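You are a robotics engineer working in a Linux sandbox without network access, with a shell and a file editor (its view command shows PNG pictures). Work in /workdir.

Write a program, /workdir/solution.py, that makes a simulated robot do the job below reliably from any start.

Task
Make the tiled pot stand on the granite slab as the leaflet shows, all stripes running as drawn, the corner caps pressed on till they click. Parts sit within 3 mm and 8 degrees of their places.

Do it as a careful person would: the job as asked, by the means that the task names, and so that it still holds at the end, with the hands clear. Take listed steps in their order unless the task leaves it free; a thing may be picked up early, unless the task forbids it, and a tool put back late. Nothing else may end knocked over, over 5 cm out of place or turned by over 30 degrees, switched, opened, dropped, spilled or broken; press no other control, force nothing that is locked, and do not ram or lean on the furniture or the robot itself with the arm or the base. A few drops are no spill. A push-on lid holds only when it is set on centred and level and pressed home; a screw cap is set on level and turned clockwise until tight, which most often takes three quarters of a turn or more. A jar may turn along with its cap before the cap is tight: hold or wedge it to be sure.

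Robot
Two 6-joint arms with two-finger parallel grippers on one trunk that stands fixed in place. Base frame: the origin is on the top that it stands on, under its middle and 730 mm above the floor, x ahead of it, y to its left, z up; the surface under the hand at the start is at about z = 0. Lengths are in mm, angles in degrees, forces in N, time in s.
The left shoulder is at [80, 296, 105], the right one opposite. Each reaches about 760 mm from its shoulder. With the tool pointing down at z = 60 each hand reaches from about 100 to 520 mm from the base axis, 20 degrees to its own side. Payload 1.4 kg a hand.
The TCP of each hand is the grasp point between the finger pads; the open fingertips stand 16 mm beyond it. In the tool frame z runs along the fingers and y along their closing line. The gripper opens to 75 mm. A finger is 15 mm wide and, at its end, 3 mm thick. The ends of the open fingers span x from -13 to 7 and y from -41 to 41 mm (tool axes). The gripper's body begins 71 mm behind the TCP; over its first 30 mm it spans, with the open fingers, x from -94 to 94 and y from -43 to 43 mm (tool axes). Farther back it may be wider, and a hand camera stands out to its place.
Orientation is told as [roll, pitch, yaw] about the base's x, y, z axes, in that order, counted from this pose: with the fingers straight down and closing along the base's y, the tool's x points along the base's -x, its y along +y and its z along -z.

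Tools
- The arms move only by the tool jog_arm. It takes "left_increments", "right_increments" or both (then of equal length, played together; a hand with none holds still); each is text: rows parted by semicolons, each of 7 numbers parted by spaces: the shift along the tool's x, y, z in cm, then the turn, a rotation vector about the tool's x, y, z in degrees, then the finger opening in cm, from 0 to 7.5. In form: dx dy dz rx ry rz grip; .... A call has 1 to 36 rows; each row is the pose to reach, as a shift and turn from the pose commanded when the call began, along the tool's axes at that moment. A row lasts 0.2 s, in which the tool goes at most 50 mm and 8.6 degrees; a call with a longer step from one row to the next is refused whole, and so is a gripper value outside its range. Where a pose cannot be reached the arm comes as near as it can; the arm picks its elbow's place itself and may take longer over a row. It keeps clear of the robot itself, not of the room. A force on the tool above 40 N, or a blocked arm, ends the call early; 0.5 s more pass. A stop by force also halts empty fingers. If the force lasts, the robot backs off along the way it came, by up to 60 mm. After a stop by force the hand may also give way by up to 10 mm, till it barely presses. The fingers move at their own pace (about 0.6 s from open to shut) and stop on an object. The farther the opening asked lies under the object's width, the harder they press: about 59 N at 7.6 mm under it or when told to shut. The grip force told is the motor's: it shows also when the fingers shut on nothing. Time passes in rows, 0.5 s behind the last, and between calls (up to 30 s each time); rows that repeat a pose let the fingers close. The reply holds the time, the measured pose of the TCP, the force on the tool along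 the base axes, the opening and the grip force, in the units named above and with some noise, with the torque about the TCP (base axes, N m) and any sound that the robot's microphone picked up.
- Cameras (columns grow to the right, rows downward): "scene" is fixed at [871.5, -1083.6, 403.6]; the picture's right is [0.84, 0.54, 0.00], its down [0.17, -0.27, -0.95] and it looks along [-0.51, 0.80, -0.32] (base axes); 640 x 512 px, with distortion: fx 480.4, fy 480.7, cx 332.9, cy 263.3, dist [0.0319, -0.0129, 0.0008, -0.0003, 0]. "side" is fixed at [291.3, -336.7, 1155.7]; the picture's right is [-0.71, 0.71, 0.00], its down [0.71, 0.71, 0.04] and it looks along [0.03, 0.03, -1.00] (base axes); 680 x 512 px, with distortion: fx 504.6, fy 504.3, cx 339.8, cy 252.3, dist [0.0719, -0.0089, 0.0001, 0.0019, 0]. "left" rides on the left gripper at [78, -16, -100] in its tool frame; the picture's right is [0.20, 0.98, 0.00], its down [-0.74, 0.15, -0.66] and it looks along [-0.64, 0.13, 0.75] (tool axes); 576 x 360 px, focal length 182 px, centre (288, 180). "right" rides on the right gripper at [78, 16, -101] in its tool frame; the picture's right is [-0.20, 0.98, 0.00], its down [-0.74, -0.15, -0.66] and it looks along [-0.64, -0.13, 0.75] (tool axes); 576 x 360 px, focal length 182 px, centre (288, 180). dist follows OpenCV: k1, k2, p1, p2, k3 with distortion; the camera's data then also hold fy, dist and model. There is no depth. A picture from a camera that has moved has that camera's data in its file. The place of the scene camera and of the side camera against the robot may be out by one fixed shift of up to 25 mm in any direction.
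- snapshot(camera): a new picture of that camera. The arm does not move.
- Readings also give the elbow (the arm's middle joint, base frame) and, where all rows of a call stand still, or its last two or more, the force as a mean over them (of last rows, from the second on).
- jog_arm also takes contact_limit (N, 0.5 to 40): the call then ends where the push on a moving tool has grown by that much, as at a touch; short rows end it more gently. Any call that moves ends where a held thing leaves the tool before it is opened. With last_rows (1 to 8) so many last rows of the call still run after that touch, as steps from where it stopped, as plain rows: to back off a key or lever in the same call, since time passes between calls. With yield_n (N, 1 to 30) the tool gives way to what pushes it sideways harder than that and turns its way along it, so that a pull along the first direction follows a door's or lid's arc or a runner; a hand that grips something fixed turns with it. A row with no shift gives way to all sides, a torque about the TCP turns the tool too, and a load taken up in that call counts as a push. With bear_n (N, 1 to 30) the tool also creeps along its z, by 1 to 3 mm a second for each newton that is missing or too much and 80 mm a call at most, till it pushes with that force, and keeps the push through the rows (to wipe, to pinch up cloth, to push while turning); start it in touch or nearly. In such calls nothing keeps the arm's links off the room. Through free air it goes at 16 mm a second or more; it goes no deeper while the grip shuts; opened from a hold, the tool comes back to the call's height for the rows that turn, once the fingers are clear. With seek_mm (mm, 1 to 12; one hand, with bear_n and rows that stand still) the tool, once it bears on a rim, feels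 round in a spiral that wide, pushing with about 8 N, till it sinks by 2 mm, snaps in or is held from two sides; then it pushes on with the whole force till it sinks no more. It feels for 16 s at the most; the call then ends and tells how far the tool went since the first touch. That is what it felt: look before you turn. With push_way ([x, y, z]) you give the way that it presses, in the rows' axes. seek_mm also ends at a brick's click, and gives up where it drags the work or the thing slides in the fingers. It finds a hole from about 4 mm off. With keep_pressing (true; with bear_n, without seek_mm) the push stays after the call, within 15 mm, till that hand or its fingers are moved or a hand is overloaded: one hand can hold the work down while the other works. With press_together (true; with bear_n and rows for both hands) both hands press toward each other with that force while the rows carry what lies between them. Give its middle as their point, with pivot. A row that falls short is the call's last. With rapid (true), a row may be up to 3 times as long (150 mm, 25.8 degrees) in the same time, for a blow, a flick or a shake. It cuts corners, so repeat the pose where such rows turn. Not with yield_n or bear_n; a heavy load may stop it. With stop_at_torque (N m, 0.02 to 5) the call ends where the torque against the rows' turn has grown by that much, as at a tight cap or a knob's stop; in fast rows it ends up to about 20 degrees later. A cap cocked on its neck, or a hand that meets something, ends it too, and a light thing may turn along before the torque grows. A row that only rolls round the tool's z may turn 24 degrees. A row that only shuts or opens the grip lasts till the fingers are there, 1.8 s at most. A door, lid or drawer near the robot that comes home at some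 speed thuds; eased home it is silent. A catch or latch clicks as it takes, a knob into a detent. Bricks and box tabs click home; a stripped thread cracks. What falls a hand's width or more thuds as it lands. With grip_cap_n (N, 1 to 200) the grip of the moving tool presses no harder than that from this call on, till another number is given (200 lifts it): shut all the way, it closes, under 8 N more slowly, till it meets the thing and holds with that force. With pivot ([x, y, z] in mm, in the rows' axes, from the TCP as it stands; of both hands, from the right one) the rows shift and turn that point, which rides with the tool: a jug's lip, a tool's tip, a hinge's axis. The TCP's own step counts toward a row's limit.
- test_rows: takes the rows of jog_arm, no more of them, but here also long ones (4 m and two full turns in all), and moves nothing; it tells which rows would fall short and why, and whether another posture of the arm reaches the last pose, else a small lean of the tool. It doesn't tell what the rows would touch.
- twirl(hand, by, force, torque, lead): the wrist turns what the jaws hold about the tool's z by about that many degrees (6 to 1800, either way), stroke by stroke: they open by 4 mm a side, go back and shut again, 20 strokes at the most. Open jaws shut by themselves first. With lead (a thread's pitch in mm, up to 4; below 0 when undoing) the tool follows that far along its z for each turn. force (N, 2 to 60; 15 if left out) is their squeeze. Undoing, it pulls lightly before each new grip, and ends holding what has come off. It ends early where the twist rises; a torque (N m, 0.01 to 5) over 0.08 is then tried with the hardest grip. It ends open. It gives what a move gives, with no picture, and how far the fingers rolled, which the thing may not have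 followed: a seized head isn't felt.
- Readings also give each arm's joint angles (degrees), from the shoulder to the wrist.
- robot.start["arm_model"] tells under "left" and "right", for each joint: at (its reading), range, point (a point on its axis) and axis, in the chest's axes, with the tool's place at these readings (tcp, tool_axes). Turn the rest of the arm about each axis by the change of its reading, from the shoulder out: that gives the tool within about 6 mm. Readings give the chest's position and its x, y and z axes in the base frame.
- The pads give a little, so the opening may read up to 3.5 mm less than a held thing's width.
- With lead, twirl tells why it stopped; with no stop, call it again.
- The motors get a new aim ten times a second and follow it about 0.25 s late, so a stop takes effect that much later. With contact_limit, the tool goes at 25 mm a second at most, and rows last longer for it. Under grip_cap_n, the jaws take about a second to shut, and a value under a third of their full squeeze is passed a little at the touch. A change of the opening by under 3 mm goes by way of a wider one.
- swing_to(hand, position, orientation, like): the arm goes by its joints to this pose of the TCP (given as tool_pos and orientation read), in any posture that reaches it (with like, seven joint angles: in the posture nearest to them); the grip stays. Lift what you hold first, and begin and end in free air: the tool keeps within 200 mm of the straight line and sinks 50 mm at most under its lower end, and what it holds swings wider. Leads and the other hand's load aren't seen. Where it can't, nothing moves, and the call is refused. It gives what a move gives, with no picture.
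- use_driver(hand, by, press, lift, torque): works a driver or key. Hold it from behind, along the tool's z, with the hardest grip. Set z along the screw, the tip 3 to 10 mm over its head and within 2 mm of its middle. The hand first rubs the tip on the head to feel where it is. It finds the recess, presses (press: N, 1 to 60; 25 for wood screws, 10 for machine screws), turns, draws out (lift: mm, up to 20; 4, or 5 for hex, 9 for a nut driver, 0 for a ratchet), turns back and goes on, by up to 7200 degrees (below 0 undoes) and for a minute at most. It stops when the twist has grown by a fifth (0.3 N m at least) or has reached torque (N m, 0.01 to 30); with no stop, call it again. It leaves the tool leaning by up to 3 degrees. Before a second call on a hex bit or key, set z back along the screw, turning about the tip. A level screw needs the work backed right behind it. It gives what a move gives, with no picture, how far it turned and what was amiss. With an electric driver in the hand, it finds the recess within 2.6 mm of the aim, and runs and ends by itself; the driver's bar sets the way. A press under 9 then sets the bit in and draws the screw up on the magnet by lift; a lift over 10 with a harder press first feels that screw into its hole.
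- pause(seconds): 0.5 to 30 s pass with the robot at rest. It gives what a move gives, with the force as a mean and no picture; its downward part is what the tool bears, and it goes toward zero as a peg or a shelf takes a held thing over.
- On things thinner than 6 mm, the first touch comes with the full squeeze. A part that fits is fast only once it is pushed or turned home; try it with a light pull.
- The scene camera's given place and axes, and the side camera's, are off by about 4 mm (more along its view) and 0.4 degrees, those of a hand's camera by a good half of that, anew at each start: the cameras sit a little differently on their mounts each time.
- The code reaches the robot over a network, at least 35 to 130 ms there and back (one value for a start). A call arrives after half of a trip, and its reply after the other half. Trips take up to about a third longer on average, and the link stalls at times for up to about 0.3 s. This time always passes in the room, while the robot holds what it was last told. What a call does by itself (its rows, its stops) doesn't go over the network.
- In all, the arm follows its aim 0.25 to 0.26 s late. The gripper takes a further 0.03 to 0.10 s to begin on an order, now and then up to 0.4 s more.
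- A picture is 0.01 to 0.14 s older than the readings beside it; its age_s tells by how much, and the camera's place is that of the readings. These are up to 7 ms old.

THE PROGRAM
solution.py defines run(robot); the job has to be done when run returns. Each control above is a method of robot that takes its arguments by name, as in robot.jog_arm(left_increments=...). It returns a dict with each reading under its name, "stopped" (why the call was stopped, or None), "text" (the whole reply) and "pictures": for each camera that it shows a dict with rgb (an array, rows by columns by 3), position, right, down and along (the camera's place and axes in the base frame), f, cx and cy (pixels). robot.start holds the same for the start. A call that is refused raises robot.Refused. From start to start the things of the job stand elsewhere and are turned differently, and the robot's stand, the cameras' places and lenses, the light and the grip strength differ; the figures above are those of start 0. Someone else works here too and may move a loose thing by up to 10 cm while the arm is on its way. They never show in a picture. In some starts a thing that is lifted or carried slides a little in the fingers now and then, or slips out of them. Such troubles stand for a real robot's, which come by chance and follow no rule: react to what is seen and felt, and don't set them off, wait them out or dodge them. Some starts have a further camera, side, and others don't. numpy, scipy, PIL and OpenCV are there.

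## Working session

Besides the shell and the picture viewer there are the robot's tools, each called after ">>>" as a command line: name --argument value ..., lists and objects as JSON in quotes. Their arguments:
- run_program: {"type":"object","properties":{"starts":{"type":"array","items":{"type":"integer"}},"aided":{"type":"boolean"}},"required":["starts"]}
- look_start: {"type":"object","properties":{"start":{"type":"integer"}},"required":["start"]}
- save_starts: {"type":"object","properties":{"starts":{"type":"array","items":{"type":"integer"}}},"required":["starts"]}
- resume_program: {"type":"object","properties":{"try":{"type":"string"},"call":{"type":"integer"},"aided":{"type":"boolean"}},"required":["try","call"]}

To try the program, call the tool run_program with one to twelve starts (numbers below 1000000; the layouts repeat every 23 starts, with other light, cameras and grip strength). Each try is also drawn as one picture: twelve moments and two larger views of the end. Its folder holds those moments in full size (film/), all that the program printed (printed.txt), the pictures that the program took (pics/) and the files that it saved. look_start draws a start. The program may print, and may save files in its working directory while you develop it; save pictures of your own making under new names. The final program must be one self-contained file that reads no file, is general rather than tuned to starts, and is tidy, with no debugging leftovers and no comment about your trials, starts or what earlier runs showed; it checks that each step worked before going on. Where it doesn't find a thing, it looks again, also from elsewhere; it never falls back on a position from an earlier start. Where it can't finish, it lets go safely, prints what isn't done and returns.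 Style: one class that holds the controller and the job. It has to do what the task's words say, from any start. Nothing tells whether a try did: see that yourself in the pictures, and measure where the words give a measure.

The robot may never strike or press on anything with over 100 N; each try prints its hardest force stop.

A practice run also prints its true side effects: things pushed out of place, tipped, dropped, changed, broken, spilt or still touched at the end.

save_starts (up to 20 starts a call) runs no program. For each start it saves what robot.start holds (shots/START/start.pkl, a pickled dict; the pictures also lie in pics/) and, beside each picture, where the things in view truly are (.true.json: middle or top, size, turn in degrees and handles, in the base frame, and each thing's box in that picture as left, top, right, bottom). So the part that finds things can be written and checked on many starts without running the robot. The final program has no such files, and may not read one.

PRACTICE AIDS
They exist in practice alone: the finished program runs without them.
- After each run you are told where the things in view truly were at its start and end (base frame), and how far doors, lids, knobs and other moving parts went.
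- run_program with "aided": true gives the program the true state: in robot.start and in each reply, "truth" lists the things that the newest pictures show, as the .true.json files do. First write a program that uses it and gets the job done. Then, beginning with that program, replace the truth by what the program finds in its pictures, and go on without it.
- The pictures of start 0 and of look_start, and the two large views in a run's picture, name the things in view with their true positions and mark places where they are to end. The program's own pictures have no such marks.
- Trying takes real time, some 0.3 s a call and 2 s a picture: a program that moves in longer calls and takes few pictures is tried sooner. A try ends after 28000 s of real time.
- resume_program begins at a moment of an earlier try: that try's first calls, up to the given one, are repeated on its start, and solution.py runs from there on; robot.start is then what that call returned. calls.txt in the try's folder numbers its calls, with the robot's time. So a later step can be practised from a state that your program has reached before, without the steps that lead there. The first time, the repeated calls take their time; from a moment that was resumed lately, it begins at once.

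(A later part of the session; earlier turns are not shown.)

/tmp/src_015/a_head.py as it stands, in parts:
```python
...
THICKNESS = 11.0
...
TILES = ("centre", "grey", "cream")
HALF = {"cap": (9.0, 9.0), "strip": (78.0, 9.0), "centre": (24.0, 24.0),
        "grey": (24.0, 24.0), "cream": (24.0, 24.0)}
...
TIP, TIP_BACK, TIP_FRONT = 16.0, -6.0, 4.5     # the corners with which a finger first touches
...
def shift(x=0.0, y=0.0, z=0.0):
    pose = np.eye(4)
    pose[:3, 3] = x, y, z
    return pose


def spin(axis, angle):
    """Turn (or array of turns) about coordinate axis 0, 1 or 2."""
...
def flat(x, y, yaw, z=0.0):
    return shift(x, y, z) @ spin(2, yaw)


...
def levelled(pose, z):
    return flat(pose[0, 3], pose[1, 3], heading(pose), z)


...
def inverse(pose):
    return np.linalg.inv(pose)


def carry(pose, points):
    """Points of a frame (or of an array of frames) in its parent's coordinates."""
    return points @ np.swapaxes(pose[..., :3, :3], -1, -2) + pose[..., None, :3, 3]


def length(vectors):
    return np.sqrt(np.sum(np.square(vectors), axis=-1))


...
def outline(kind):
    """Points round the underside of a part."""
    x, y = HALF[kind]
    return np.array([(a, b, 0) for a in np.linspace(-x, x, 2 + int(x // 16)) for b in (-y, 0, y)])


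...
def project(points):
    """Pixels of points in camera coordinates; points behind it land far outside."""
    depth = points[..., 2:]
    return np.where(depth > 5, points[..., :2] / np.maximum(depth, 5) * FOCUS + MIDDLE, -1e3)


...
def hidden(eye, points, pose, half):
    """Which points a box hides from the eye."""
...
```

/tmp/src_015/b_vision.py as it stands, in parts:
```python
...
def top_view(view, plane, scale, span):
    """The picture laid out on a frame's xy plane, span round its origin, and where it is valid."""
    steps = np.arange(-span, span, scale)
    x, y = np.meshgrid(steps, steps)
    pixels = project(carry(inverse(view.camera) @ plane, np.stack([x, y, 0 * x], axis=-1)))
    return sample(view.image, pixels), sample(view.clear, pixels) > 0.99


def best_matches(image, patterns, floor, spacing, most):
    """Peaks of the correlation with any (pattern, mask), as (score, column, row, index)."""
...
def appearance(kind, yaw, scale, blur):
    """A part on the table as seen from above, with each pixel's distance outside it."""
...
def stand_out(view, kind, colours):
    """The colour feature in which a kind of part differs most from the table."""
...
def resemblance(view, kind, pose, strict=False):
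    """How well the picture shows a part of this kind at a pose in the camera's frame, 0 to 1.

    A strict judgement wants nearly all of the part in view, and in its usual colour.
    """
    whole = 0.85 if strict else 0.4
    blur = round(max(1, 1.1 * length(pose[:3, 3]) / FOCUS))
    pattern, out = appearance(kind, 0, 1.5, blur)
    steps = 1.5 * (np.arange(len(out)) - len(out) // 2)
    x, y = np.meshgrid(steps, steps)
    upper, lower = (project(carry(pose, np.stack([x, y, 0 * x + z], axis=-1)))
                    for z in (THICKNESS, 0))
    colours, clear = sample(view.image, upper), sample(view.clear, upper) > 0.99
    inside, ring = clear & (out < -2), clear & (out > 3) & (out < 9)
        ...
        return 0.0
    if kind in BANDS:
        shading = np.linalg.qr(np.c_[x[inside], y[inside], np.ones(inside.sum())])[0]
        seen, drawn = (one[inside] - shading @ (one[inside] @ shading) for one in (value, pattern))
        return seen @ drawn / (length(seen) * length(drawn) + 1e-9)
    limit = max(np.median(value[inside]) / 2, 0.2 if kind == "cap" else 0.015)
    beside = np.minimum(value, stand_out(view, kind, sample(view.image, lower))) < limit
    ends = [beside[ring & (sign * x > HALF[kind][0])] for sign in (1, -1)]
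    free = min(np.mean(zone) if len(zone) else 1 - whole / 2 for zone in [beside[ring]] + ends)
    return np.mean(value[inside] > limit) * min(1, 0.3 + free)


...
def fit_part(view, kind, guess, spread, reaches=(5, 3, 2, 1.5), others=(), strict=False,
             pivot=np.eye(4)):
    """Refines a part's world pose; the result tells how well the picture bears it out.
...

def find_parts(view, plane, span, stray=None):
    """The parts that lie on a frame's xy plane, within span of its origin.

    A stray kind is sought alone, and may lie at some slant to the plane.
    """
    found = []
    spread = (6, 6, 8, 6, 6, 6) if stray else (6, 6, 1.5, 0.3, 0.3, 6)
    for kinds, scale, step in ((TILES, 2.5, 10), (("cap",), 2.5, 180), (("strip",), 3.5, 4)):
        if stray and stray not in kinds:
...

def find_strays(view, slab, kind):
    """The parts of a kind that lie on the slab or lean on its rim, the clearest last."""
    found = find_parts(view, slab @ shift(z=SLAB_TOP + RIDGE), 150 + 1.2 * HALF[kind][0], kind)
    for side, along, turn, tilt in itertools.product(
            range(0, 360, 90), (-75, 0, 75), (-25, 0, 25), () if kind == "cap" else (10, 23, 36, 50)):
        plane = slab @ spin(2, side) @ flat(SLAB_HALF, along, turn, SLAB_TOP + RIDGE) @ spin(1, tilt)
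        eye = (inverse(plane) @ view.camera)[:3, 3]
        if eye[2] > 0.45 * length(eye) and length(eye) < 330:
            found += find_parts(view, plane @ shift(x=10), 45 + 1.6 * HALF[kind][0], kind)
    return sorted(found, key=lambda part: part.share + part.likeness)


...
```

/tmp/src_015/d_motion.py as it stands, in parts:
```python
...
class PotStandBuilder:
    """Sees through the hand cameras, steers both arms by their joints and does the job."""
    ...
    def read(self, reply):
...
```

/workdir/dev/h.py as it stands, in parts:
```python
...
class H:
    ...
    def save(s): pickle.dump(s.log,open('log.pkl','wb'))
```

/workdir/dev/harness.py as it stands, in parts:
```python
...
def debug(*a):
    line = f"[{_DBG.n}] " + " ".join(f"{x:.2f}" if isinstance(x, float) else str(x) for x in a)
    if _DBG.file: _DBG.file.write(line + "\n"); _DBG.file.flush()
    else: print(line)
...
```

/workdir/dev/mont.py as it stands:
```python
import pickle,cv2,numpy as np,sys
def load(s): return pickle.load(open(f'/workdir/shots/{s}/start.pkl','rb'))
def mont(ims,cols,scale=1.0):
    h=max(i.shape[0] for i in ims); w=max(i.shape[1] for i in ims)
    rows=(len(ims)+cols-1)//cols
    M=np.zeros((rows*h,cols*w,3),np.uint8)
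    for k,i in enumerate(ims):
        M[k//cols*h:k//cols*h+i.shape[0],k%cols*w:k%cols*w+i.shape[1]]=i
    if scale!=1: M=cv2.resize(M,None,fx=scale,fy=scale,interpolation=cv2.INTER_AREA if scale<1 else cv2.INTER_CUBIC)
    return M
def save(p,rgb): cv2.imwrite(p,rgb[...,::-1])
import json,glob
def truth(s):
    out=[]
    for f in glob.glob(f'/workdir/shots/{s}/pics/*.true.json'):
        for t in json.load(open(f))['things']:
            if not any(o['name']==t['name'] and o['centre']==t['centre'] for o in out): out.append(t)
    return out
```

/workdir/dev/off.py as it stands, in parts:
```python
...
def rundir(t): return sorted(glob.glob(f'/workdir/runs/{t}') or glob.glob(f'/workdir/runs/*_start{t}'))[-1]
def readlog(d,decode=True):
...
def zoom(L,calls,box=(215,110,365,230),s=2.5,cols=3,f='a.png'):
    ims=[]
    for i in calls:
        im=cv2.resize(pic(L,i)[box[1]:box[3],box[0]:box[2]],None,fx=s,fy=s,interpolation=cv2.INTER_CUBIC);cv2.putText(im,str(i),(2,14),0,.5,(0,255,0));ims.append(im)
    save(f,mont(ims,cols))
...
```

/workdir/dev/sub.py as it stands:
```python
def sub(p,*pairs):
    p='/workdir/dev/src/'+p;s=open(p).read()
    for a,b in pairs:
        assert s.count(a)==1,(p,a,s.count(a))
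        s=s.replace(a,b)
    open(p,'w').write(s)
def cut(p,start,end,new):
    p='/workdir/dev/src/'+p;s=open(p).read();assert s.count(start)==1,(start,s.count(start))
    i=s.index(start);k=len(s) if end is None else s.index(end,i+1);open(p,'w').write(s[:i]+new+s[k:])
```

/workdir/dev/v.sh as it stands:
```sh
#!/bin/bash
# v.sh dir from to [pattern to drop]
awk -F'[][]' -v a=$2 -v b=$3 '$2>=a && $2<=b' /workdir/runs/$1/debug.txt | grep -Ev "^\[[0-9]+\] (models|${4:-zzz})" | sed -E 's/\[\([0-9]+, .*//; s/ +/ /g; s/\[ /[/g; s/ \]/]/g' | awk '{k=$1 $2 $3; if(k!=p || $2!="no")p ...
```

```bash
cd /workdir/dev; ./v.sh 015_start78 106 260 'slab \[|closed|descend|slab sought' | cut -c1-150 | head -120
```

```text
[106] heard snap 3
[106] opened 25.40
[108] JUDGE cap [0.78 -0. -0.32 -0.01 -0.21 -0.] 1.00 1.00 True
[108] shove cap right [128.11 -293.75] [94.95 113.53 0.] 46.00 [-15.43 -18.39 4.51]
[110] part cap [-0.01 2.83 -0.9 0.17 -0.02 0.] z -0.91 0.97 0.00
[112] search cap right 33.42 15
[112] shove cap right [127.2 -293.54] [72.46 129.05 0.] 46.00 [-11.5 -19.92 4.51]
[114] part cap [1.6 2.82 -1.11 0.12 -0.06 0.] z -1.22 0.86 0.00
[114] shove cap right [228.76 -108.65] [16.89 -96.53 0.] 20.00 [-3.65 20.68 3.46]
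[116] part cap [1.5 0.04 0.19 -0.02 0.02 -0.] z -0.06 0.16 0.00
[116] choose cap right [437.88 -128.04] tilt 12.00 7.30
[118] part cap [2.48 -0.7 -1.3 0. 0.14 -0.] z 0.35 0.12 0.00
[120] search cap right 70.62 13
[122] search cap right 10.41 13
[124] search cap right 7.29 13
[126] search cap right 5.33 13
[131] search cap left 4.15 13
[133] search cap left 3.42 13
[135] search cap left 1.99 13
[139] search cap right 1.44 13
[141] search cap right 1.12 14
[141] shove cap right [129.28 -292.97] [74.13 128.1 0.] 46.00 [-11.5 -19.92 4.51]
[142] stopped right None ["right hand out of reach, approached as far as the arm can:row 12 (row 12: the arm would meet the robot's body; short by 5.0
[143] follow short [-41.98 0.21 -20.08 -3.22 19.11 -20.15]
[143] shove cap right [129.28 -292.97] [75.01 -63.07 0.] 46.00 [-18.39 15.43 4.51]
[146] part cap [1.66 -6.14 -1.94 -0.12 0. 0.] z -1.83 0.88 1.00
[148] pressed [-2.2 0.8 1.2] [-84.54 -28.5 29.95] [70.9 -61.89 -0.3] [75.01 -63.07 0.]
[151] part cap [0. -0. 1.83 0.13 0.04 0.] z -0.00 0.00 0.00
[151] choose cap right [160.94 -344.73] tilt 12.00 4.33
[153] part cap [0.35 3. 0.26 -0.05 0.03 0.] z -0.50 1.00 1.00
[155] part cap [0.41 -0.26 -0.58 0.08 -0.09 -0.] z -1.08 0.74 1.00
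[155] pick miss [-0.34 0.24 0.51] [0.3 -0.9 0.4]
[160] held [1.15 0.38 0.46 -0.03 -0.35 -0.04] 0.80 [6.95 1.16 -2.53 -0.06 -11.44 -0.06] 0.85 1.00
[160] MISS cap 0 [0.07 3.32 32.3 -0.89 0. -0.9] [0.9 1.1 -0.7]
[163] held [0.68 0.25 0.76 -0.02 -0.38 -0.03] 0.90 [8.28 1.11 -2.77 -0.01 -16.12 -0.04] 0.95 1.00
[163] MISS cap 1 [0.01 -0.43 12.03 -0.01 -0.08 0.01] [0.7 0. 0.4]
[166] held [0.45 0.4 0.97 -0. -0.18 -0.02] 0.71 [8.1 1.38 -2.89 0.03 -15.49 -0.04] 0.95 1.00
[166] MISS cap 2 [0.56 1.36 5.01 -13.07 -7.07 0.08] [-0.2 1.2 3.6]
[169] held [-1.96 -1.92 0.1 -0.05 -0.17 -0.09] 0.53 [-7.02 -2.15 6.33 0.03 5.41 0.03] 1.00 1.00
[169] MISS cap 3 [-0.82 -1.88 5.14 7.3 3.86 0.26] [-2.6 1.4 5.2]
[172] held [-0.59 -0.3 0.49 0.02 -0.19 0.05] 0.75 [-3.95 -0.49 5.72 0.04 0.5 0.05] 1.00 1.00
[172] MISS cap 4 [-0.86 0.23 3.59 2.36 1.72 0.24] [-1. 0.2 6.1]
[173] opened 25.70
[176] JUDGE cap [-5.5 5.2 -0.32 -0.23 -0.01 0.] 0.72 1.00 False
[176] judge free cap [-5.64 4.78 -1.42 -2.75 0.28 0.01] 0.76 1.00
[178] JUDGE cap [-4.74 4.65 0.28 -0.09 0.02 0.] 0.40 1.00 False
[178] judge free cap [-5.25 3.47 1.88 -4.46 8.42 0.05] 0.68 1.00
[180] JUDGE cap [-1.87 3.62 0.48 -0.06 0.11 0.] 0.40 1.00 False
[180] judge free cap [-0.91 3.39 2.7 -0.92 1.97 0.01] 0.40 1.00
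[182] JUDGE cap [-4.05 3.79 0.14 -0.06 -0.01 0.] 0.60 0.99 False
[182] judge free cap [-3.22 3.96 0.57 -2.93 -0.76 0.01] 0.58 1.00
[182] choose cap left [419.61 46.38] tilt 12.00 -92.82
[187] part cap [1.23 0.34 -0.1 8.62 0.83 -0.01] z 17.48 0.72 1.00
[189] part cap [0.37 0.5 -2.09 1.16 -3.21 -0.01] z 15.45 0.46 1.00
[189] pick miss [-2.94 1.13 3.34] [-0.2 0.6 3.]
[191] part cap [0.14 0.16 0.41 2.36 -1.62 -0.] z 15.88 0.48 1.00
[191] pick miss [3.14 -1.22 -1.57] [0.9 1.1 0.9]
[196] held [-3.04 -0.09 -0.08 -0.04 0.49 0.02] 0.52 [-3.47 -0.47 0.47 -0.06 2.88 0.01] 0.35 0.98
[196] MISS cap 0 [-1.55 3.95 34.18 0.49 -0.24 -0.27] [-1.9 0.3 -0.4]
[199] held [-3.36 0.55 -0.16 -0.01 -0.06 0.03] 0.62 [-6.54 -3.02 4.85 0.08 -0.97 -0.11] 0.50 0.98
[199] MISS cap 1 [0.11 -1.96 9.2 0.05 -0.25 -0.] [-0.1 -0.9 1.]
[202] held [-2.99 0.09 -0.35 -0.04 0.22 0.03] 0.67 [-2.94 0.08 -0.49 -0.09 0.69 0.03] 0.67 1.00
[202] MISS cap 2 [0.12 4.87 2.02 0.98 0.46 0.05] [-0.8 1.3 1.8]
[205] held [-3.11 0.33 -0.26 -0.04 0.32 0.04] 0.52 [-6.16 -1.71 4.04 0.04 -5.15 -0.07] 0.38 0.98
[205] MISS cap 3 [0.12 -1.5 6.9 0.56 -0.01 -0.11] [0.8 -0.1 7.4]
[208] held [-3.23 0.29 -0.22 -0.03 -0.02 0.04] 0.60 [-3.84 0.28 0.68 -0.08 -0.65 0.04] 0.65 0.98
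[208] MISS cap 4 [0.43 -1.04 7.94 0.9 0.41 0.15] [0.9 -0.6 7.1]
[209] stopped left stopped in row 3 (left hand): it sank and bears again, or is held from two sides; the commanded pose is now the measured one []
[210] held [-2.98 0.07 -0.27 -0.04 0.19 0.03] 0.48 [-5.49 -0.2 3.25 -0.01 -5.98 -0.] 0.57 0.98
[210] MISS cap 5 [-0.63 3.66 0.8 2.03 0.76 0.15] [0.1 0. 1.1]
[216] held [-3.07 -0.07 -0.3 -0.04 0.14 0.03] 0.55 [-6.15 0.02 4.11 -0.07 -5.43 0.03] 0.59 1.00
[216] MISS cap 6 [1.17 -2.82 8.07 0.59 0.19 -0.02] [0.7 -0.7 8.8]
[217] stopped left None []
[218] held [-3.3 0.49 -0.15 -0.03 -0.04 0.04] 0.67 [-7.07 -3.49 5.24 -0.02 1.1 -0.11] 0.41 0.98
[218] MISS cap 7 [0.1 -1.35 7.72 4.26 1.3 -0.4] [-1.1 1.7 5.3]
[227] held [-3.11 -0.45 -0.22 -0.03 0.19 0.] 0.50 [-3.55 -1.34 1.11 -0.07 7.5 -0.03] 0.28 1.00
[227] MISS cap 0 [-1.4 3.02 34.84 0.47 0.3 0.09] [-1.6 1.4 -0.6]
[230] held [-3.05 -0.03 -0.37 -0.03 0.36 0.02] 0.55 [-6.81 -3.05 5.34 0.07 -1.15 -0.12] 0.41 1.00
[230] MISS cap 1 [0.22 -1.62 11.19 -0.37 -0.06 0.11] [0.7 0.5 -0.3]
[233] held [-3.02 0.03 -0.26 -0.04 0.23 0.03] 0.48 [-5.84 0.31 3.79 -0.03 -5.25 0.02] 0.59 1.00
[233] MISS cap 2 [-1.01 4.76 -0.46 1.43 0.21 -0.12] [1.5 0.2 3.]
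[236] held [-3.05 0.12 -0.31 -0.05 0.17 0.04] 0.52 [-6.78 -2.78 5.38 0.12 -5.5 -0.12] 0.56 0.98
[236] MISS cap 3 [0.4 -1.88 6.91 0.74 0.13 -0.08] [2.5 -0.3 7.4]
[239] held [-3.19 0.52 -0.25 -0.02 0.12 0.03] 0.62 [-3.66 0.31 0.42 -0.07 -0.09 0.03] 0.65 1.00
[239] MISS cap 4 [-0.52 -1.16 7.94 0.42 -0.04 0.04] [1.5 -1.2 8.4]
[240] stopped left stopped in row 3 (left hand): it sank and bears again, or is held from two sides; the commanded pose is now the measured one []
[241] held [-3.03 -0.12 -0.28 -0.04 0.14 0.03] 0.50 [-6.81 -3.27 5.49 0.07 -2.39 -0.12] 0.57 0.98
[241] MISS cap 5 [-1.06 3.85 0.74 1.93 0.39 0.04] [1. 0.3 1.6]
[247] held [-3.36 1.05 -0.15 0. -0.06 0.04] 0.70 [-4.59 0.88 1.61 -0.06 -0.98 0.05] 0.52 1.00
[247] MISS cap 6 [-1.6 -2.54 7.91 0.54 0.13 0.03] [1.7 -0.9 8.2]
[248] stopped left None []
[249] held [-3.16 0.34 -0.31 -0.04 0.29 0.04] 0.67 [-4.1 0.02 1.03 -0.08 1.58 0.03] 0.58 0.98
[249] MISS cap 7 [-1.18 -1.79 7.96 4.07 0.99 -0.03] [-1.7 0.7 6.2]
[258] held [-3.09 -0.8 -0.14 -0.03 0.25 -0.01] 0.48 [0.32 -2.52 -4.76 0.01 5.61 -0.09] 0.32 1.00
[258] MISS cap 0 [1.65 3.75 32.7 0.36 0.04 0.24] [-0.9 0.3 -1.6]
```

```bash
cd /workdir/dev; python3 - <<'E'
from off import *
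L=readlog(rundir('015_start78'),False)
zoom(L,[110,114,155,160,163,166,169,172,176,187,191,196],box=(238,125,338,205),s=4,cols=4)
E
```

```text
(no output)
```

View /workdir/dev/a.png

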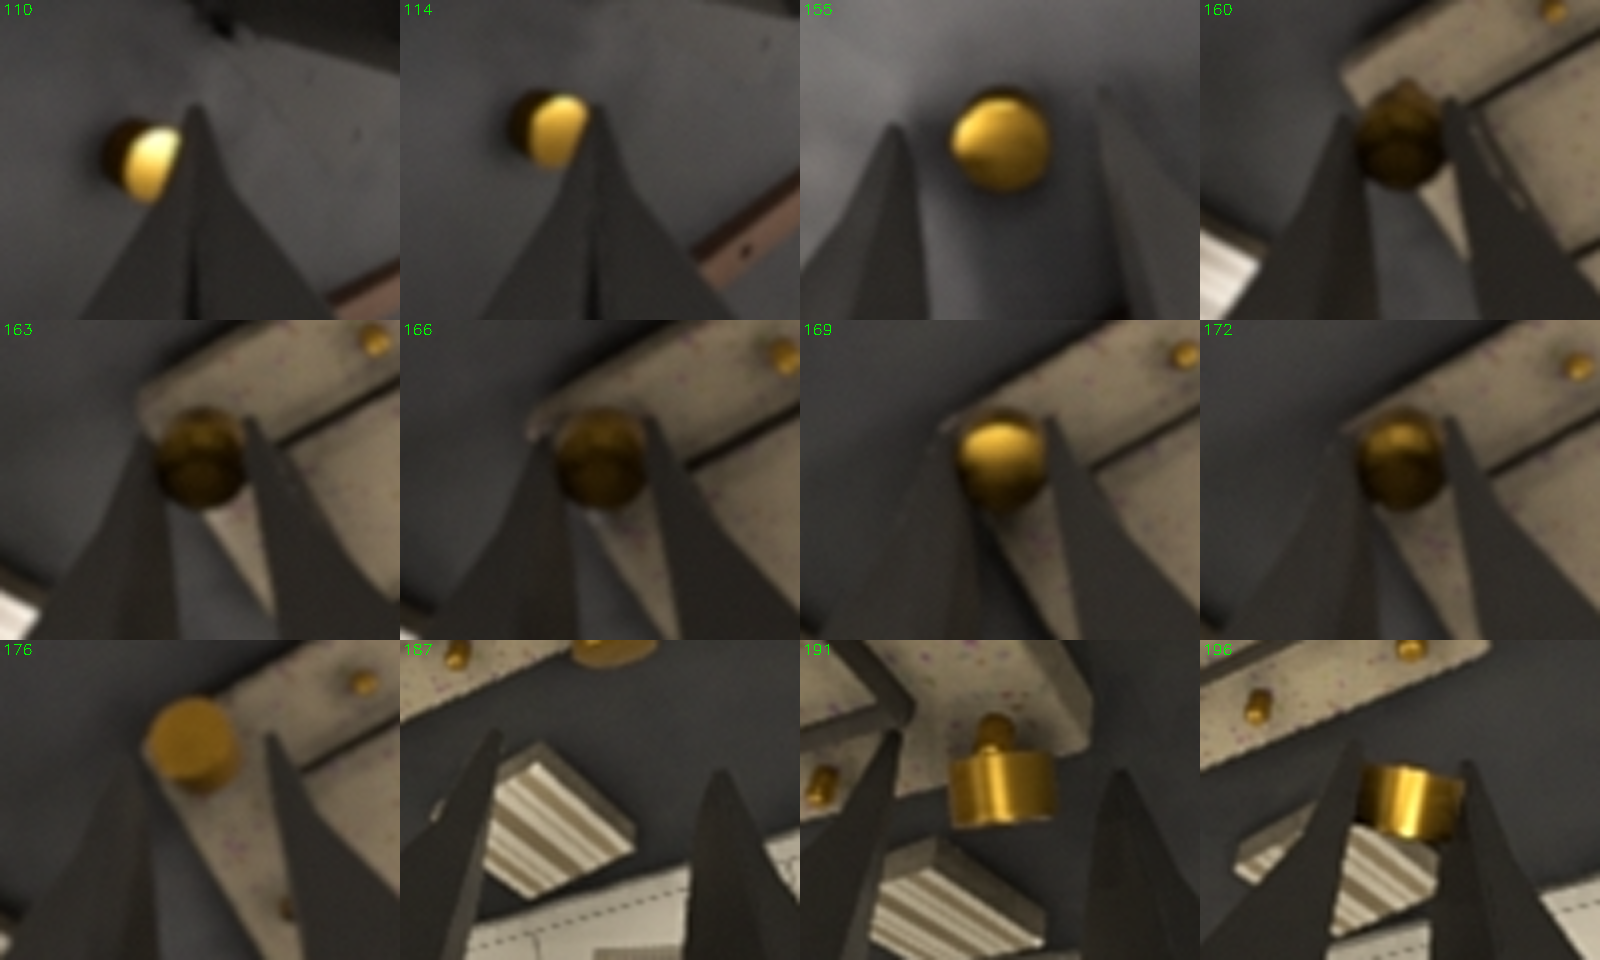

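```bash
cd /workdir/dev; cat > t69.py <<'E'
from off import *
import off; off.debug=lambda *a:0
import re
for s in (69,70,71,72,73,74,76,77,78,80,81,85):
    f=f'rep/015_{s}.pk'
    if not os.path.exists(f): print('no',s);continue
    R=pickle.load(open(f,'rb'));txt=open(rundir(f'015_start{s}')+'/debug.txt').read()
    M={int(m[1]):(int(m[2]),[float(x) for x in m[3].split()]) for m in re.finditer(r'\[(\d+)\] MISS strip (\d) \[(.*?)\]',txt)}
    O=[int(m[1]) for m in re.finditer(r'\[(\d+)\] opened',txt)]
    for r in R:
        if r.what=='held' and r.call in M and M[r.call][0]>1 and getattr(r,'slab',None) is not None:
            v=r.view;tips=carry(inverse(r.slab)@v.tool,np.array([(x,y*(9+1.4),TIP) for y in (1,-1) for x in (TIP_BACK,TIP_FRONT)]))
            rad=np.abs(tips[:,:2]).max(axis=1);inner=tips[:2] if rad[0]<rad[2] else tips[2:];outer=tips[2:] if rad[0]<rad[2] else tips[:2]
            a,m=M[r.call];g=inverse(r.pose);tilt=-np.degrees(np.arcsin(g[2,0]))
            print(s,r.call,a,'aside %.1f %.1f h %.1f roll %.1f pitch %.1f'%tuple(m[:5]),'tip in %.1f out %.1f'%(inner[:,2].min()-16,outer[:,2].min()-16),'tilt %.0f F %.0f'%(tilt,r.force[2]),'REL' if any(0<o-r.call<3 for o in O) else '')
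E
python3 t69.py
```

```text
69 190 2 aside -0.8 -0.3 h -0.1 roll -0.3 pitch -0.0 tip in 3.8 out 4.0 tilt 12 F 5 REL
69 211 2 aside 0.6 -0.5 h 0.9 roll 0.0 pitch -0.0 tip in 3.5 out 3.4 tilt -12 F 4 REL
69 233 2 aside 1.2 0.5 h 3.6 roll -0.2 pitch -0.4 tip in 4.9 out 5.0 tilt 22 F 10 REL
70 218 2 aside -0.2 0.2 h 1.9 roll 0.3 pitch 0.6 tip in 5.0 out 4.9 tilt 0 F 1 REL
70 233 2 aside -0.6 -0.2 h 2.9 roll 0.2 pitch 0.0 tip in 5.4 out 5.5 tilt -0 F 7 REL
70 254 2 aside 0.2 0.8 h 1.7 roll 0.1 pitch -0.4 tip in 4.5 out 4.5 tilt 12 F 8 REL
70 277 2 aside -0.6 -0.1 h 2.2 roll -0.1 pitch -0.5 tip in 4.2 out 4.2 tilt 12 F 5 REL
71 158 2 aside 0.7 -0.1 h 2.4 roll -0.1 pitch 0.1 tip in 4.6 out 4.6 tilt 0 F 7 REL
71 173 2 aside -0.0 -0.3 h 1.4 roll 0.3 pitch 0.1 tip in 4.7 out 4.8 tilt 0 F 7 REL
71 187 2 aside -5.2 7.2 h 27.4 roll 0.8 pitch 12.9 tip in 37.1 out 36.8 tilt -12 F -1 
71 188 3 aside -5.2 7.2 h 27.4 roll 0.8 pitch 12.9 tip in 37.1 out 36.7 tilt -12 F -1 
71 196 2 aside 0.5 1.2 h 2.3 roll -0.2 pitch 0.1 tip in 5.3 out 5.3 tilt -12 F 5 REL
71 215 2 aside 0.1 0.5 h 1.5 roll 0.1 pitch 0.1 tip in 4.1 out 4.1 tilt 12 F 3 REL
72 309 2 aside 0.8 -0.8 h 6.6 roll -0.2 pitch 0.1 tip in 9.2 out 9.2 tilt -1 F 7 
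72 311 3 aside 0.5 0.5 h 1.9 roll 0.0 pitch 0.1 tip in 4.4 out 4.4 tilt -1 F 5 REL
72 330 2 aside 0.9 0.6 h 4.2 roll -0.1 pitch -0.1 tip in 5.7 out 5.7 tilt 31 F 7 REL
72 362 2 aside 1.2 0.0 h 5.1 roll -0.4 pitch 0.0 tip in 6.9 out 7.0 tilt 31 F 8 
72 364 3 aside -0.5 0.3 h 8.9 roll -0.3 pitch 0.3 tip in 10.7 out 10.7 tilt 31 F 11 
72 366 4 aside 2.5 0.2 h 5.5 roll -0.4 pitch -0.5 tip in 6.9 out 7.0 tilt 31 F 8 
72 368 5 aside 2.4 -3.2 h 4.3 roll -1.6 pitch -3.9 tip in 4.1 out 4.6 tilt 31 F 5 
72 372 6 aside -2.5 1.3 h 8.9 roll -0.1 pitch 0.4 tip in 10.7 out 10.7 tilt 31 F 11 
72 374 7 aside 0.4 1.3 h 10.5 roll -2.3 pitch -4.6 tip in 9.9 out 10.5 tilt 32 F 5 
72 387 2 aside -2.4 -1.1 h 8.5 roll -0.5 pitch -1.8 tip in 10.1 out 10.2 tilt 32 F 7 
72 390 3 aside 3.1 -0.1 h 7.7 roll -0.1 pitch -2.3 tip in 8.0 out 8.0 tilt 32 F 5 
72 393 4 aside 1.3 -0.0 h 8.0 roll -0.3 pitch -2.1 tip in 8.4 out 8.4 tilt 31 F 6 
72 407 2 aside 1.0 -2.1 h 7.0 roll -0.4 pitch -0.8 tip in 8.1 out 8.1 tilt 31 F 5 
72 409 3 aside 1.9 -0.1 h 6.0 roll -0.6 pitch -0.7 tip in 6.9 out 7.1 tilt 31 F 7 
72 411 4 aside -1.6 -0.3 h 8.8 roll -0.4 pitch 0.3 tip in 10.4 out 10.4 tilt 31 F 13 
72 413 5 aside -4.8 -1.6 h 8.9 roll -3.6 pitch 0.8 tip in 9.8 out 11.0 tilt 38 F 6 
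72 417 6 aside 0.4 0.8 h 7.2 roll 0.2 pitch 0.5 tip in 7.7 out 7.6 tilt 39 F 12 
72 419 7 aside 1.4 -1.0 h 6.4 roll -3.1 pitch -2.6 tip in 5.1 out 6.2 tilt 39 F 6 
72 443 2 aside 0.5 -0.5 h 3.7 roll -0.0 pitch 0.6 tip in 4.7 out 4.7 tilt -12 F 6 REL
72 483 2 aside -0.2 0.3 h 3.0 roll 0.1 pitch 0.3 tip in 6.2 out 6.2 tilt 12 F 5 REL
73 158 2 aside -0.4 -0.6 h 1.8 roll -0.2 pitch -0.2 tip in 3.7 out 3.8 tilt -0 F 4 REL
73 175 2 aside -0.1 -0.3 h 1.1 roll -0.3 pitch -0.2 tip in 5.2 out 5.1 tilt 12 F 7 REL
73 190 2 aside -0.5 0.6 h 0.0 roll 0.2 pitch -0.1 tip in 3.9 out 4.0 tilt -0 F 3 REL
73 210 2 aside -0.1 0.2 h 4.2 roll -0.3 pitch 0.5 tip in 5.5 out 5.7 tilt 12 F 9 REL
74 185 2 aside 0.1 0.5 h 2.6 roll 0.1 pitch 0.2 tip in 4.6 out 4.7 tilt -12 F 8 REL
74 207 2 aside 0.5 -0.5 h 3.4 roll -0.3 pitch 0.3 tip in 6.1 out 6.0 tilt 12 F 8 REL
74 305 2 aside 1.3 0.1 h 5.4 roll -0.1 pitch 0.2 tip in 6.8 out 6.8 tilt 32 F 10 
74 307 3 aside 1.1 0.1 h 5.4 roll -0.2 pitch -0.0 tip in 6.8 out 6.8 tilt 32 F 9 
74 309 4 aside 3.0 -0.6 h 3.1 roll -0.5 pitch -0.6 tip in 5.3 out 5.4 tilt 31 F 5 
74 311 5 aside 3.4 -0.7 h 2.8 roll -0.6 pitch -2.1 tip in 5.0 out 5.2 tilt 31 F 5 
74 315 6 aside -4.4 1.3 h 9.4 roll -0.4 pitch 0.5 tip in 10.4 out 10.4 tilt 32 F 11 
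74 317 7 aside -2.1 2.7 h 7.6 roll -0.5 pitch -5.7 tip in 10.0 out 10.2 tilt 31 F 5 
74 328 2 aside 1.0 0.9 h 5.4 roll -0.1 pitch -0.9 tip in 5.9 out 5.8 tilt 37 F 5 
74 330 3 aside 0.1 0.7 h 6.0 roll 0.1 pitch -0.8 tip in 6.3 out 6.3 tilt 37 F 6 
74 332 4 aside -0.0 0.9 h 5.5 roll 0.2 pitch -0.9 tip in 5.9 out 5.9 tilt 37 F 6 
74 334 5 aside 0.1 1.1 h 5.2 roll 0.2 pitch -1.6 tip in 5.4 out 5.5 tilt 37 F 7 
74 338 6 aside 0.9 -0.3 h 6.9 roll 0.0 pitch -1.8 tip in 7.3 out 7.2 tilt 37 F 7 
74 340 7 aside 1.2 1.2 h 5.2 roll 3.4 pitch -3.1 tip in 5.1 out 6.3 tilt 37 F 8 
76 147 2 aside 0.7 -0.7 h 1.6 roll -0.2 pitch -0.4 tip in 3.8 out 3.9 tilt -0 F 5 REL
76 164 2 aside -0.2 -0.7 h 2.2 roll -0.0 pitch 0.1 tip in 5.0 out 5.0 tilt -0 F 7 REL
76 182 2 aside -0.1 -0.3 h 2.1 roll -0.6 pitch -0.0 tip in 4.6 out 4.8 tilt 11 F 5 REL
77 179 2 aside -0.3 -0.7 h 1.1 roll 0.2 pitch 0.1 tip in 4.5 out 4.4 tilt -1 F 3 REL
77 196 2 aside -0.1 0.1 h 0.7 roll -0.1 pitch -0.1 tip in 4.4 out 4.4 tilt 12 F 4 REL
77 215 2 aside 0.5 0.4 h 3.3 roll -0.0 pitch -0.1 tip in 6.0 out 6.0 tilt 12 F 6 REL
77 236 2 aside 0.1 -0.2 h 5.5 roll 0.1 pitch -0.1 tip in 6.4 out 6.5 tilt 21 F 9 
77 239 3 aside 0.3 -0.3 h 5.5 roll 0.5 pitch 0.0 tip in 6.4 out 6.6 tilt 21 F 8 
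77 242 4 aside 0.0 -0.2 h 5.5 roll 0.5 pitch 0.0 tip in 6.4 out 6.6 tilt 21 F 9 
77 244 5 aside 0.0 0.3 h 4.3 roll 0.1 pitch 0.3 tip in 4.9 out 4.9 tilt 21 F 6 REL
80 168 2 aside -0.1 0.1 h 1.9 roll 0.2 pitch -0.1 tip in 4.9 out 4.9 tilt -12 F 5 REL
80 185 2 aside 0.0 0.4 h 0.9 roll -0.1 pitch 0.2 tip in 4.2 out 4.2 tilt 12 F 3 REL
80 205 2 aside 0.4 0.4 h 4.2 roll -0.0 pitch 0.2 tip in 5.6 out 5.6 tilt 12 F 8 REL
80 223 2 aside -0.0 0.6 h 0.8 roll 0.2 pitch 0.3 tip in 3.6 out 3.7 tilt -12 F 3 REL
81 160 2 aside 0.2 -0.3 h 2.1 roll 0.0 pitch 0.0 tip in 5.1 out 5.1 tilt 12 F 9 REL
81 182 2 aside -0.7 -0.1 h 3.5 roll 0.2 pitch 0.0 tip in 5.5 out 5.6 tilt 22 F 12 REL
81 205 2 aside 0.1 -0.2 h 3.6 roll 0.0 pitch -0.1 tip in 5.7 out 5.7 tilt 12 F 6 REL
81 231 2 aside 0.2 -1.9 h 7.4 roll -0.2 pitch 0.3 tip in 10.9 out 11.0 tilt 22 F 6 
81 233 3 aside -0.2 0.2 h 2.0 roll -0.3 pitch 0.1 tip in 5.6 out 5.7 tilt 22 F 6 REL
85 171 2 aside -0.3 -0.6 h 2.3 roll -0.0 pitch -0.3 tip in 5.0 out 5.0 tilt -0 F 7 REL
85 193 2 aside 0.2 -0.6 h 1.9 roll -0.1 pitch 0.6 tip in 5.6 out 5.6 tilt 12 F 6 REL
85 214 2 aside -0.3 0.8 h 3.3 roll -0.1 pitch 0.2 tip in 4.9 out 4.9 tilt 31 F 6 REL
85 246 2 aside 1.2 0.4 h 3.0 roll 0.1 pitch -0.0 tip in 4.7 out 4.7 tilt 22 F 5 REL
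```

```bash
cd /workdir/dev; cat > rp.py <<'E'
from off import *
import off, copy
off.debug=lambda *a:0
def recs(s,what,batch='015'):
    for r in pickle.load(open(f'rep/{batch}_{s}.pk','rb')):
        if r.what==what:
            r.view.image=cv2.imdecode(r.view.image,1);r.view.clear=cv2.imdecode(r.view.clear,0);r.s=s;yield r
STARTS=(69,70,71,72,73,74,76,77,78,80,81,85)
def draw(v,items,s=2,half=(110,75),at=None):
    im=cv2.resize(np.clip(v.image*1.4,0,255).astype(np.uint8),None,fx=s,fy=s,interpolation=cv2.INTER_CUBIC)
    for kind,P,c in items:
        px=project(carry(inverse(v.camera)@P,outline(kind)+(0,0,11)))
        for u in px: cv2.circle(im,tuple(np.round((u+.5)*s).astype(int)),2,c,-1)
    c=project(carry(inverse(v.camera)@items[0][1],np.zeros((1,3))))[0]
    x=int(np.clip(c[0],half[0],576-half[0]));y=int(np.clip(c[1],half[1],360-half[1]))
    return im[(y-half[1])*s:(y+half[1])*s,(x-half[0])*s:(x+half[0])*s].copy()
def mkjob(r):
    j=PotStandBuilder.__new__(PotStandBuilder);j.__dict__.update(r.job.__dict__);return j
E
cat > t70.py <<'E'
from rp import *
ims=[]
for s in STARTS:
    for r in recs(s,'part'):
        if not r.ok:
            im=draw(r.view,[(r.part.kind,r.part.pose,(255,0,0))],s=2,half=(80,60));cv2.putText(im,f'{s}:{r.call} {r.part.kind} z{r.part.pose[2,3]:.0f}',(2,14),0,.5,(0,255,0));ims.append(im)
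print(len(ims));save('a.png',mont(ims,6))
E
python3 t70.py
```

```text
50
```

View /workdir/dev/a.png

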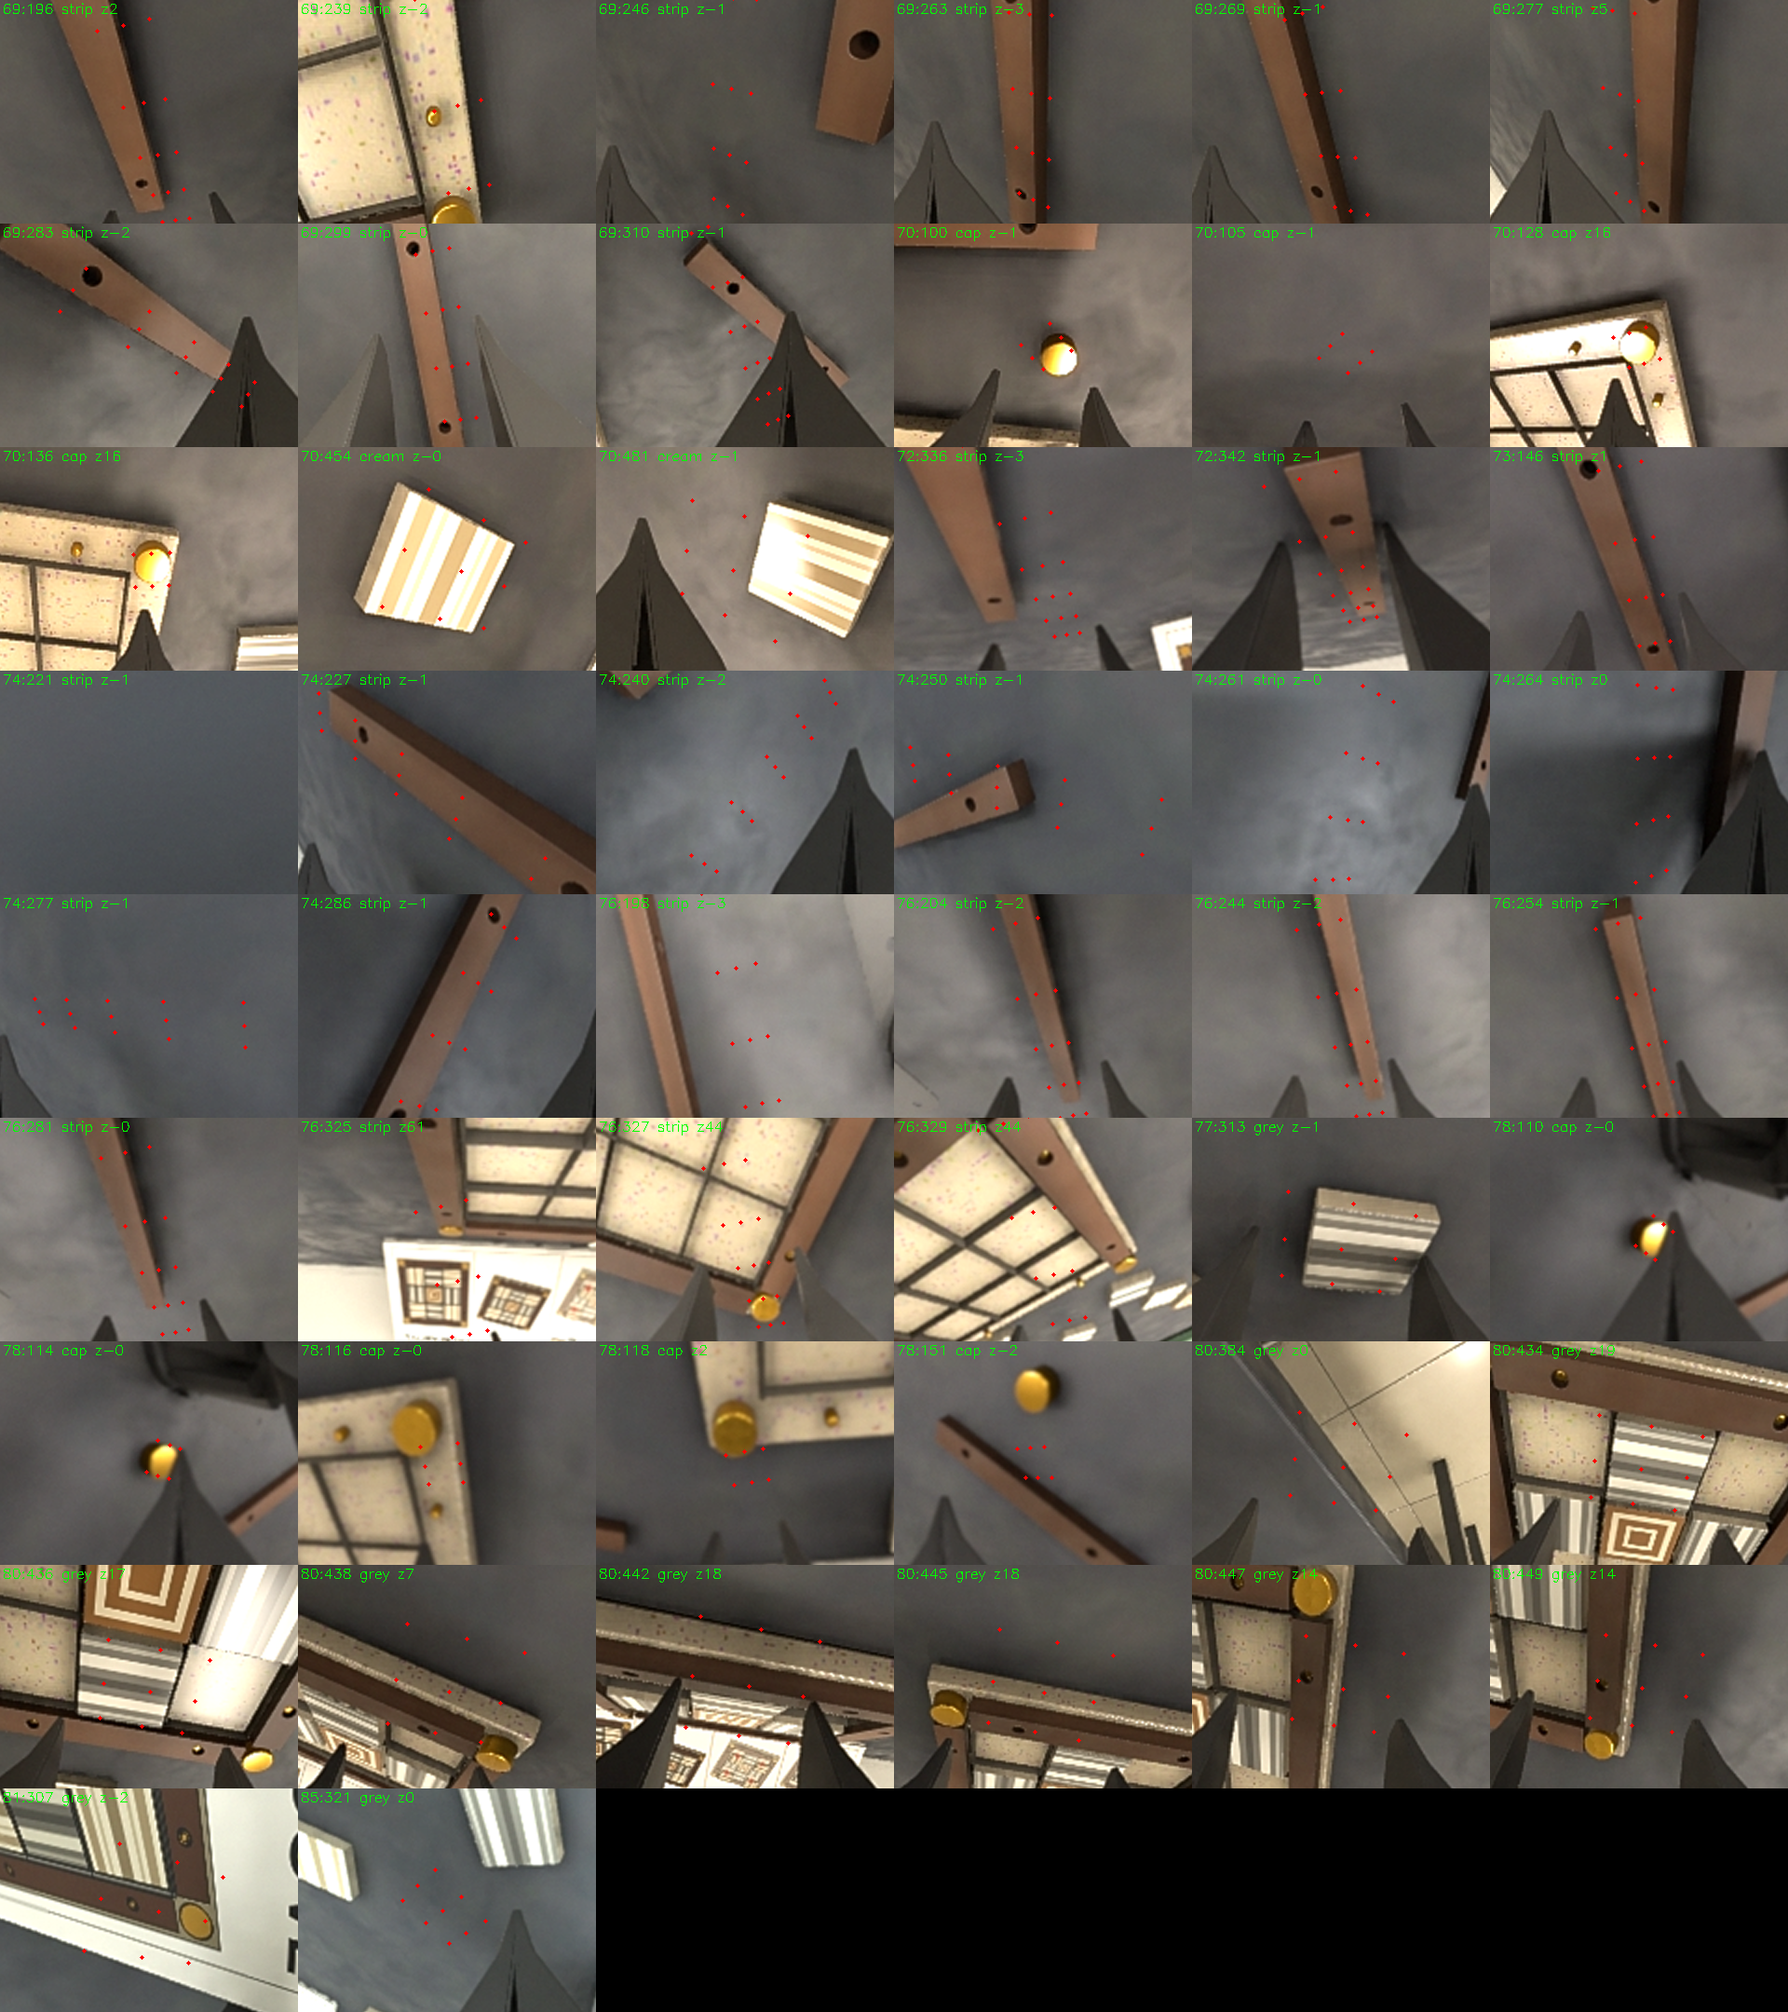

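```bash
cd /workdir/dev; python3 - <<'E'
from sub import *
cut('b_vision.py','def find_parts(','def find_strays(','''def find_parts(view, plane, span, only=None, slant=False):
    """The parts that lie on a frame's xy plane, or at some slant to it, within span of its origin.

    A kind that is sought alone may be partly hidden.
    """
    found = []
    spread = (6, 6, 8, 6, 6, 6) if slant else (6, 6, 1.5, 0.3, 0.3, 6)
    for kinds, scale, step in ((TILES, 2.5, 10), (("cap",), 2.5, 180), (("strip",), 3.5, 4)):
        if only and only not in kinds:
            continue
        top, valid = top_view(view, plane @ shift(z=THICKNESS), scale, span)
        image = stand_out(view, kinds[0], top)
        if only == "strip":                        # its flanks would make it look broader
            foot, shown = top_view(view, plane, scale, span)
            image[shown] = np.minimum(image, stand_out(view, only, foot))[shown]
        image[~valid] = kinds is TILES
        image += 0.01 * np.random.default_rng(0).standard_normal(image.shape, np.float32)
        choices = [(kind, yaw) for kind in ([only] if only else kinds)
                   for yaw in range(0, 90 if kind == "centre" else 180, step)]
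        border = 12 if "strip" in kinds else 0 if only in TILES else None
        patterns = [(pattern, None if border is None else np.float32(out < border))
                    for kind, yaw in choices for pattern, out in [appearance(kind, yaw, scale, 2)]]
        for _, column, row, index in best_matches(image, patterns, 0.5, int(25 / scale), span // 12):
            kind, yaw = choices[index]
            guess = plane @ flat(scale * column - span, scale * row - span, yaw)
            if kind in ("grey", "cream") and not slant:
                trials = [(kind, guess @ spin(2, turn)) for kind in TILES[1:] for turn in (0, 90)]
                kind, guess = max(trials, key=lambda trial: resemblance(
                    view, trial[0], inverse(view.camera) @ trial[1], strict=not only))
            part = fit_part(view, kind, guess, spread, (6, 4, 2.5, 1.5)[not only:], strict=not only)
            part.colour = getattr(view, "colour", None)  #dbg
            if part.likeness > 0.72 and part.share > 0.45 and only in (None, kind):
                found.append(part)
    return found


''')
sub('b_vision.py',('150 + 1.2 * HALF[kind][0], kind)','150 + int(1.2 * HALF[kind][0]), kind, True)'),
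 ('45 + 1.6 * HALF[kind][0], kind)','45 + int(1.6 * HALF[kind][0]), kind, True)'),
 ('whole = 0.85 if strict else 0.4','whole = 0.85 if strict else 0.2'),
 ('else 1 - whole / 2 for zone','else 0.6 if strict else 0.8 for zone'))
E
cat > t71.py <<'E'
from rp import *
ims=[]
for s in STARTS:
    for r in recs(s,'part'):
        if not r.ok and r.part.pose[2,3]<6:
            t=time.time();k=r.part.kind
            F=find_parts(r.view,levelled(r.part.pose,0),90+int(1.2*HALF[k][0]),k)
            F.sort(key=lambda p:length((p.pose-r.part.pose)[:2,3]))
            print(s,r.call,k,[(round(length((p.pose-r.part.pose)[:2,3])),round(p.share,2),round(p.likeness,2)) for p in F],round(time.time()-t,1))
            im=draw(r.view,[(k,r.part.pose,(255,0,0))]+[(k,p.pose,(0,255,0)) for p in F],s=1,half=(160,110));cv2.putText(im,f'{s}:{r.call} {r.part.kind}',(2,14),0,.5,(0,255,0));ims.append(im)
print(len(ims));save('a.png',mont(ims,6))
E
python3 t71.py | sed 's/np.float[0-9]*//g'
```

```text
69 196 strip [(17, (0.81), (1.0))] 0.4
69 239 strip [(116, (0.78), (0.79))] 0.3
69 246 strip [] 0.3
69 263 strip [(8, (1.0), (1.0))] 0.3
69 269 strip [(21, (1.0), (1.0))] 0.3
69 277 strip [(11, (0.99), (1.0))] 0.3
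69 283 strip [(9, (1.0), (1.0))] 0.3
69 299 strip [(10, (0.99), (1.0))] 0.3
69 310 strip [(24, (1.0), (1.0))] 0.3
70 100 cap [(90, (0.84), (0.8))] 0.1
70 105 cap [(92, (1.0), (1.0))] 0.0
70 454 cream [(6, (1.0), (0.94))] 0.1
70 481 cream [] 0.1
72 336 strip [(47, (0.85), (1.0))] 0.3
72 342 strip [(8, (1.0), (1.0))] 0.3
73 146 strip [(8, (0.84), (0.97))] 0.4
74 221 strip [] 0.2
74 227 strip [(9, (1.0), (1.0))] 0.3
74 240 strip [(102, (0.79), (1.0))] 0.3
74 250 strip [(83, (1.0), (1.0))] 0.3
74 261 strip [] 0.2
74 264 strip [] 0.3
74 277 strip [] 0.2
74 286 strip [(9, (1.0), (1.0))] 0.3
76 198 strip [] 0.3
76 204 strip [] 0.3
76 244 strip [] 0.3
76 254 strip [] 0.3
76 281 strip [] 0.3
77 313 grey [(11, (0.87), (0.96))] 0.1
78 110 cap [] 0.0
78 114 cap [(3, (0.81), (1.0))] 0.0
78 116 cap [(19, (0.88), (1.0))] 0.0
78 118 cap [] 0.0
78 151 cap [(38, (0.86), (1.0))] 0.0
80 384 grey [] 0.1
81 307 grey [] 0.1
85 321 grey [] 0.1
38
```

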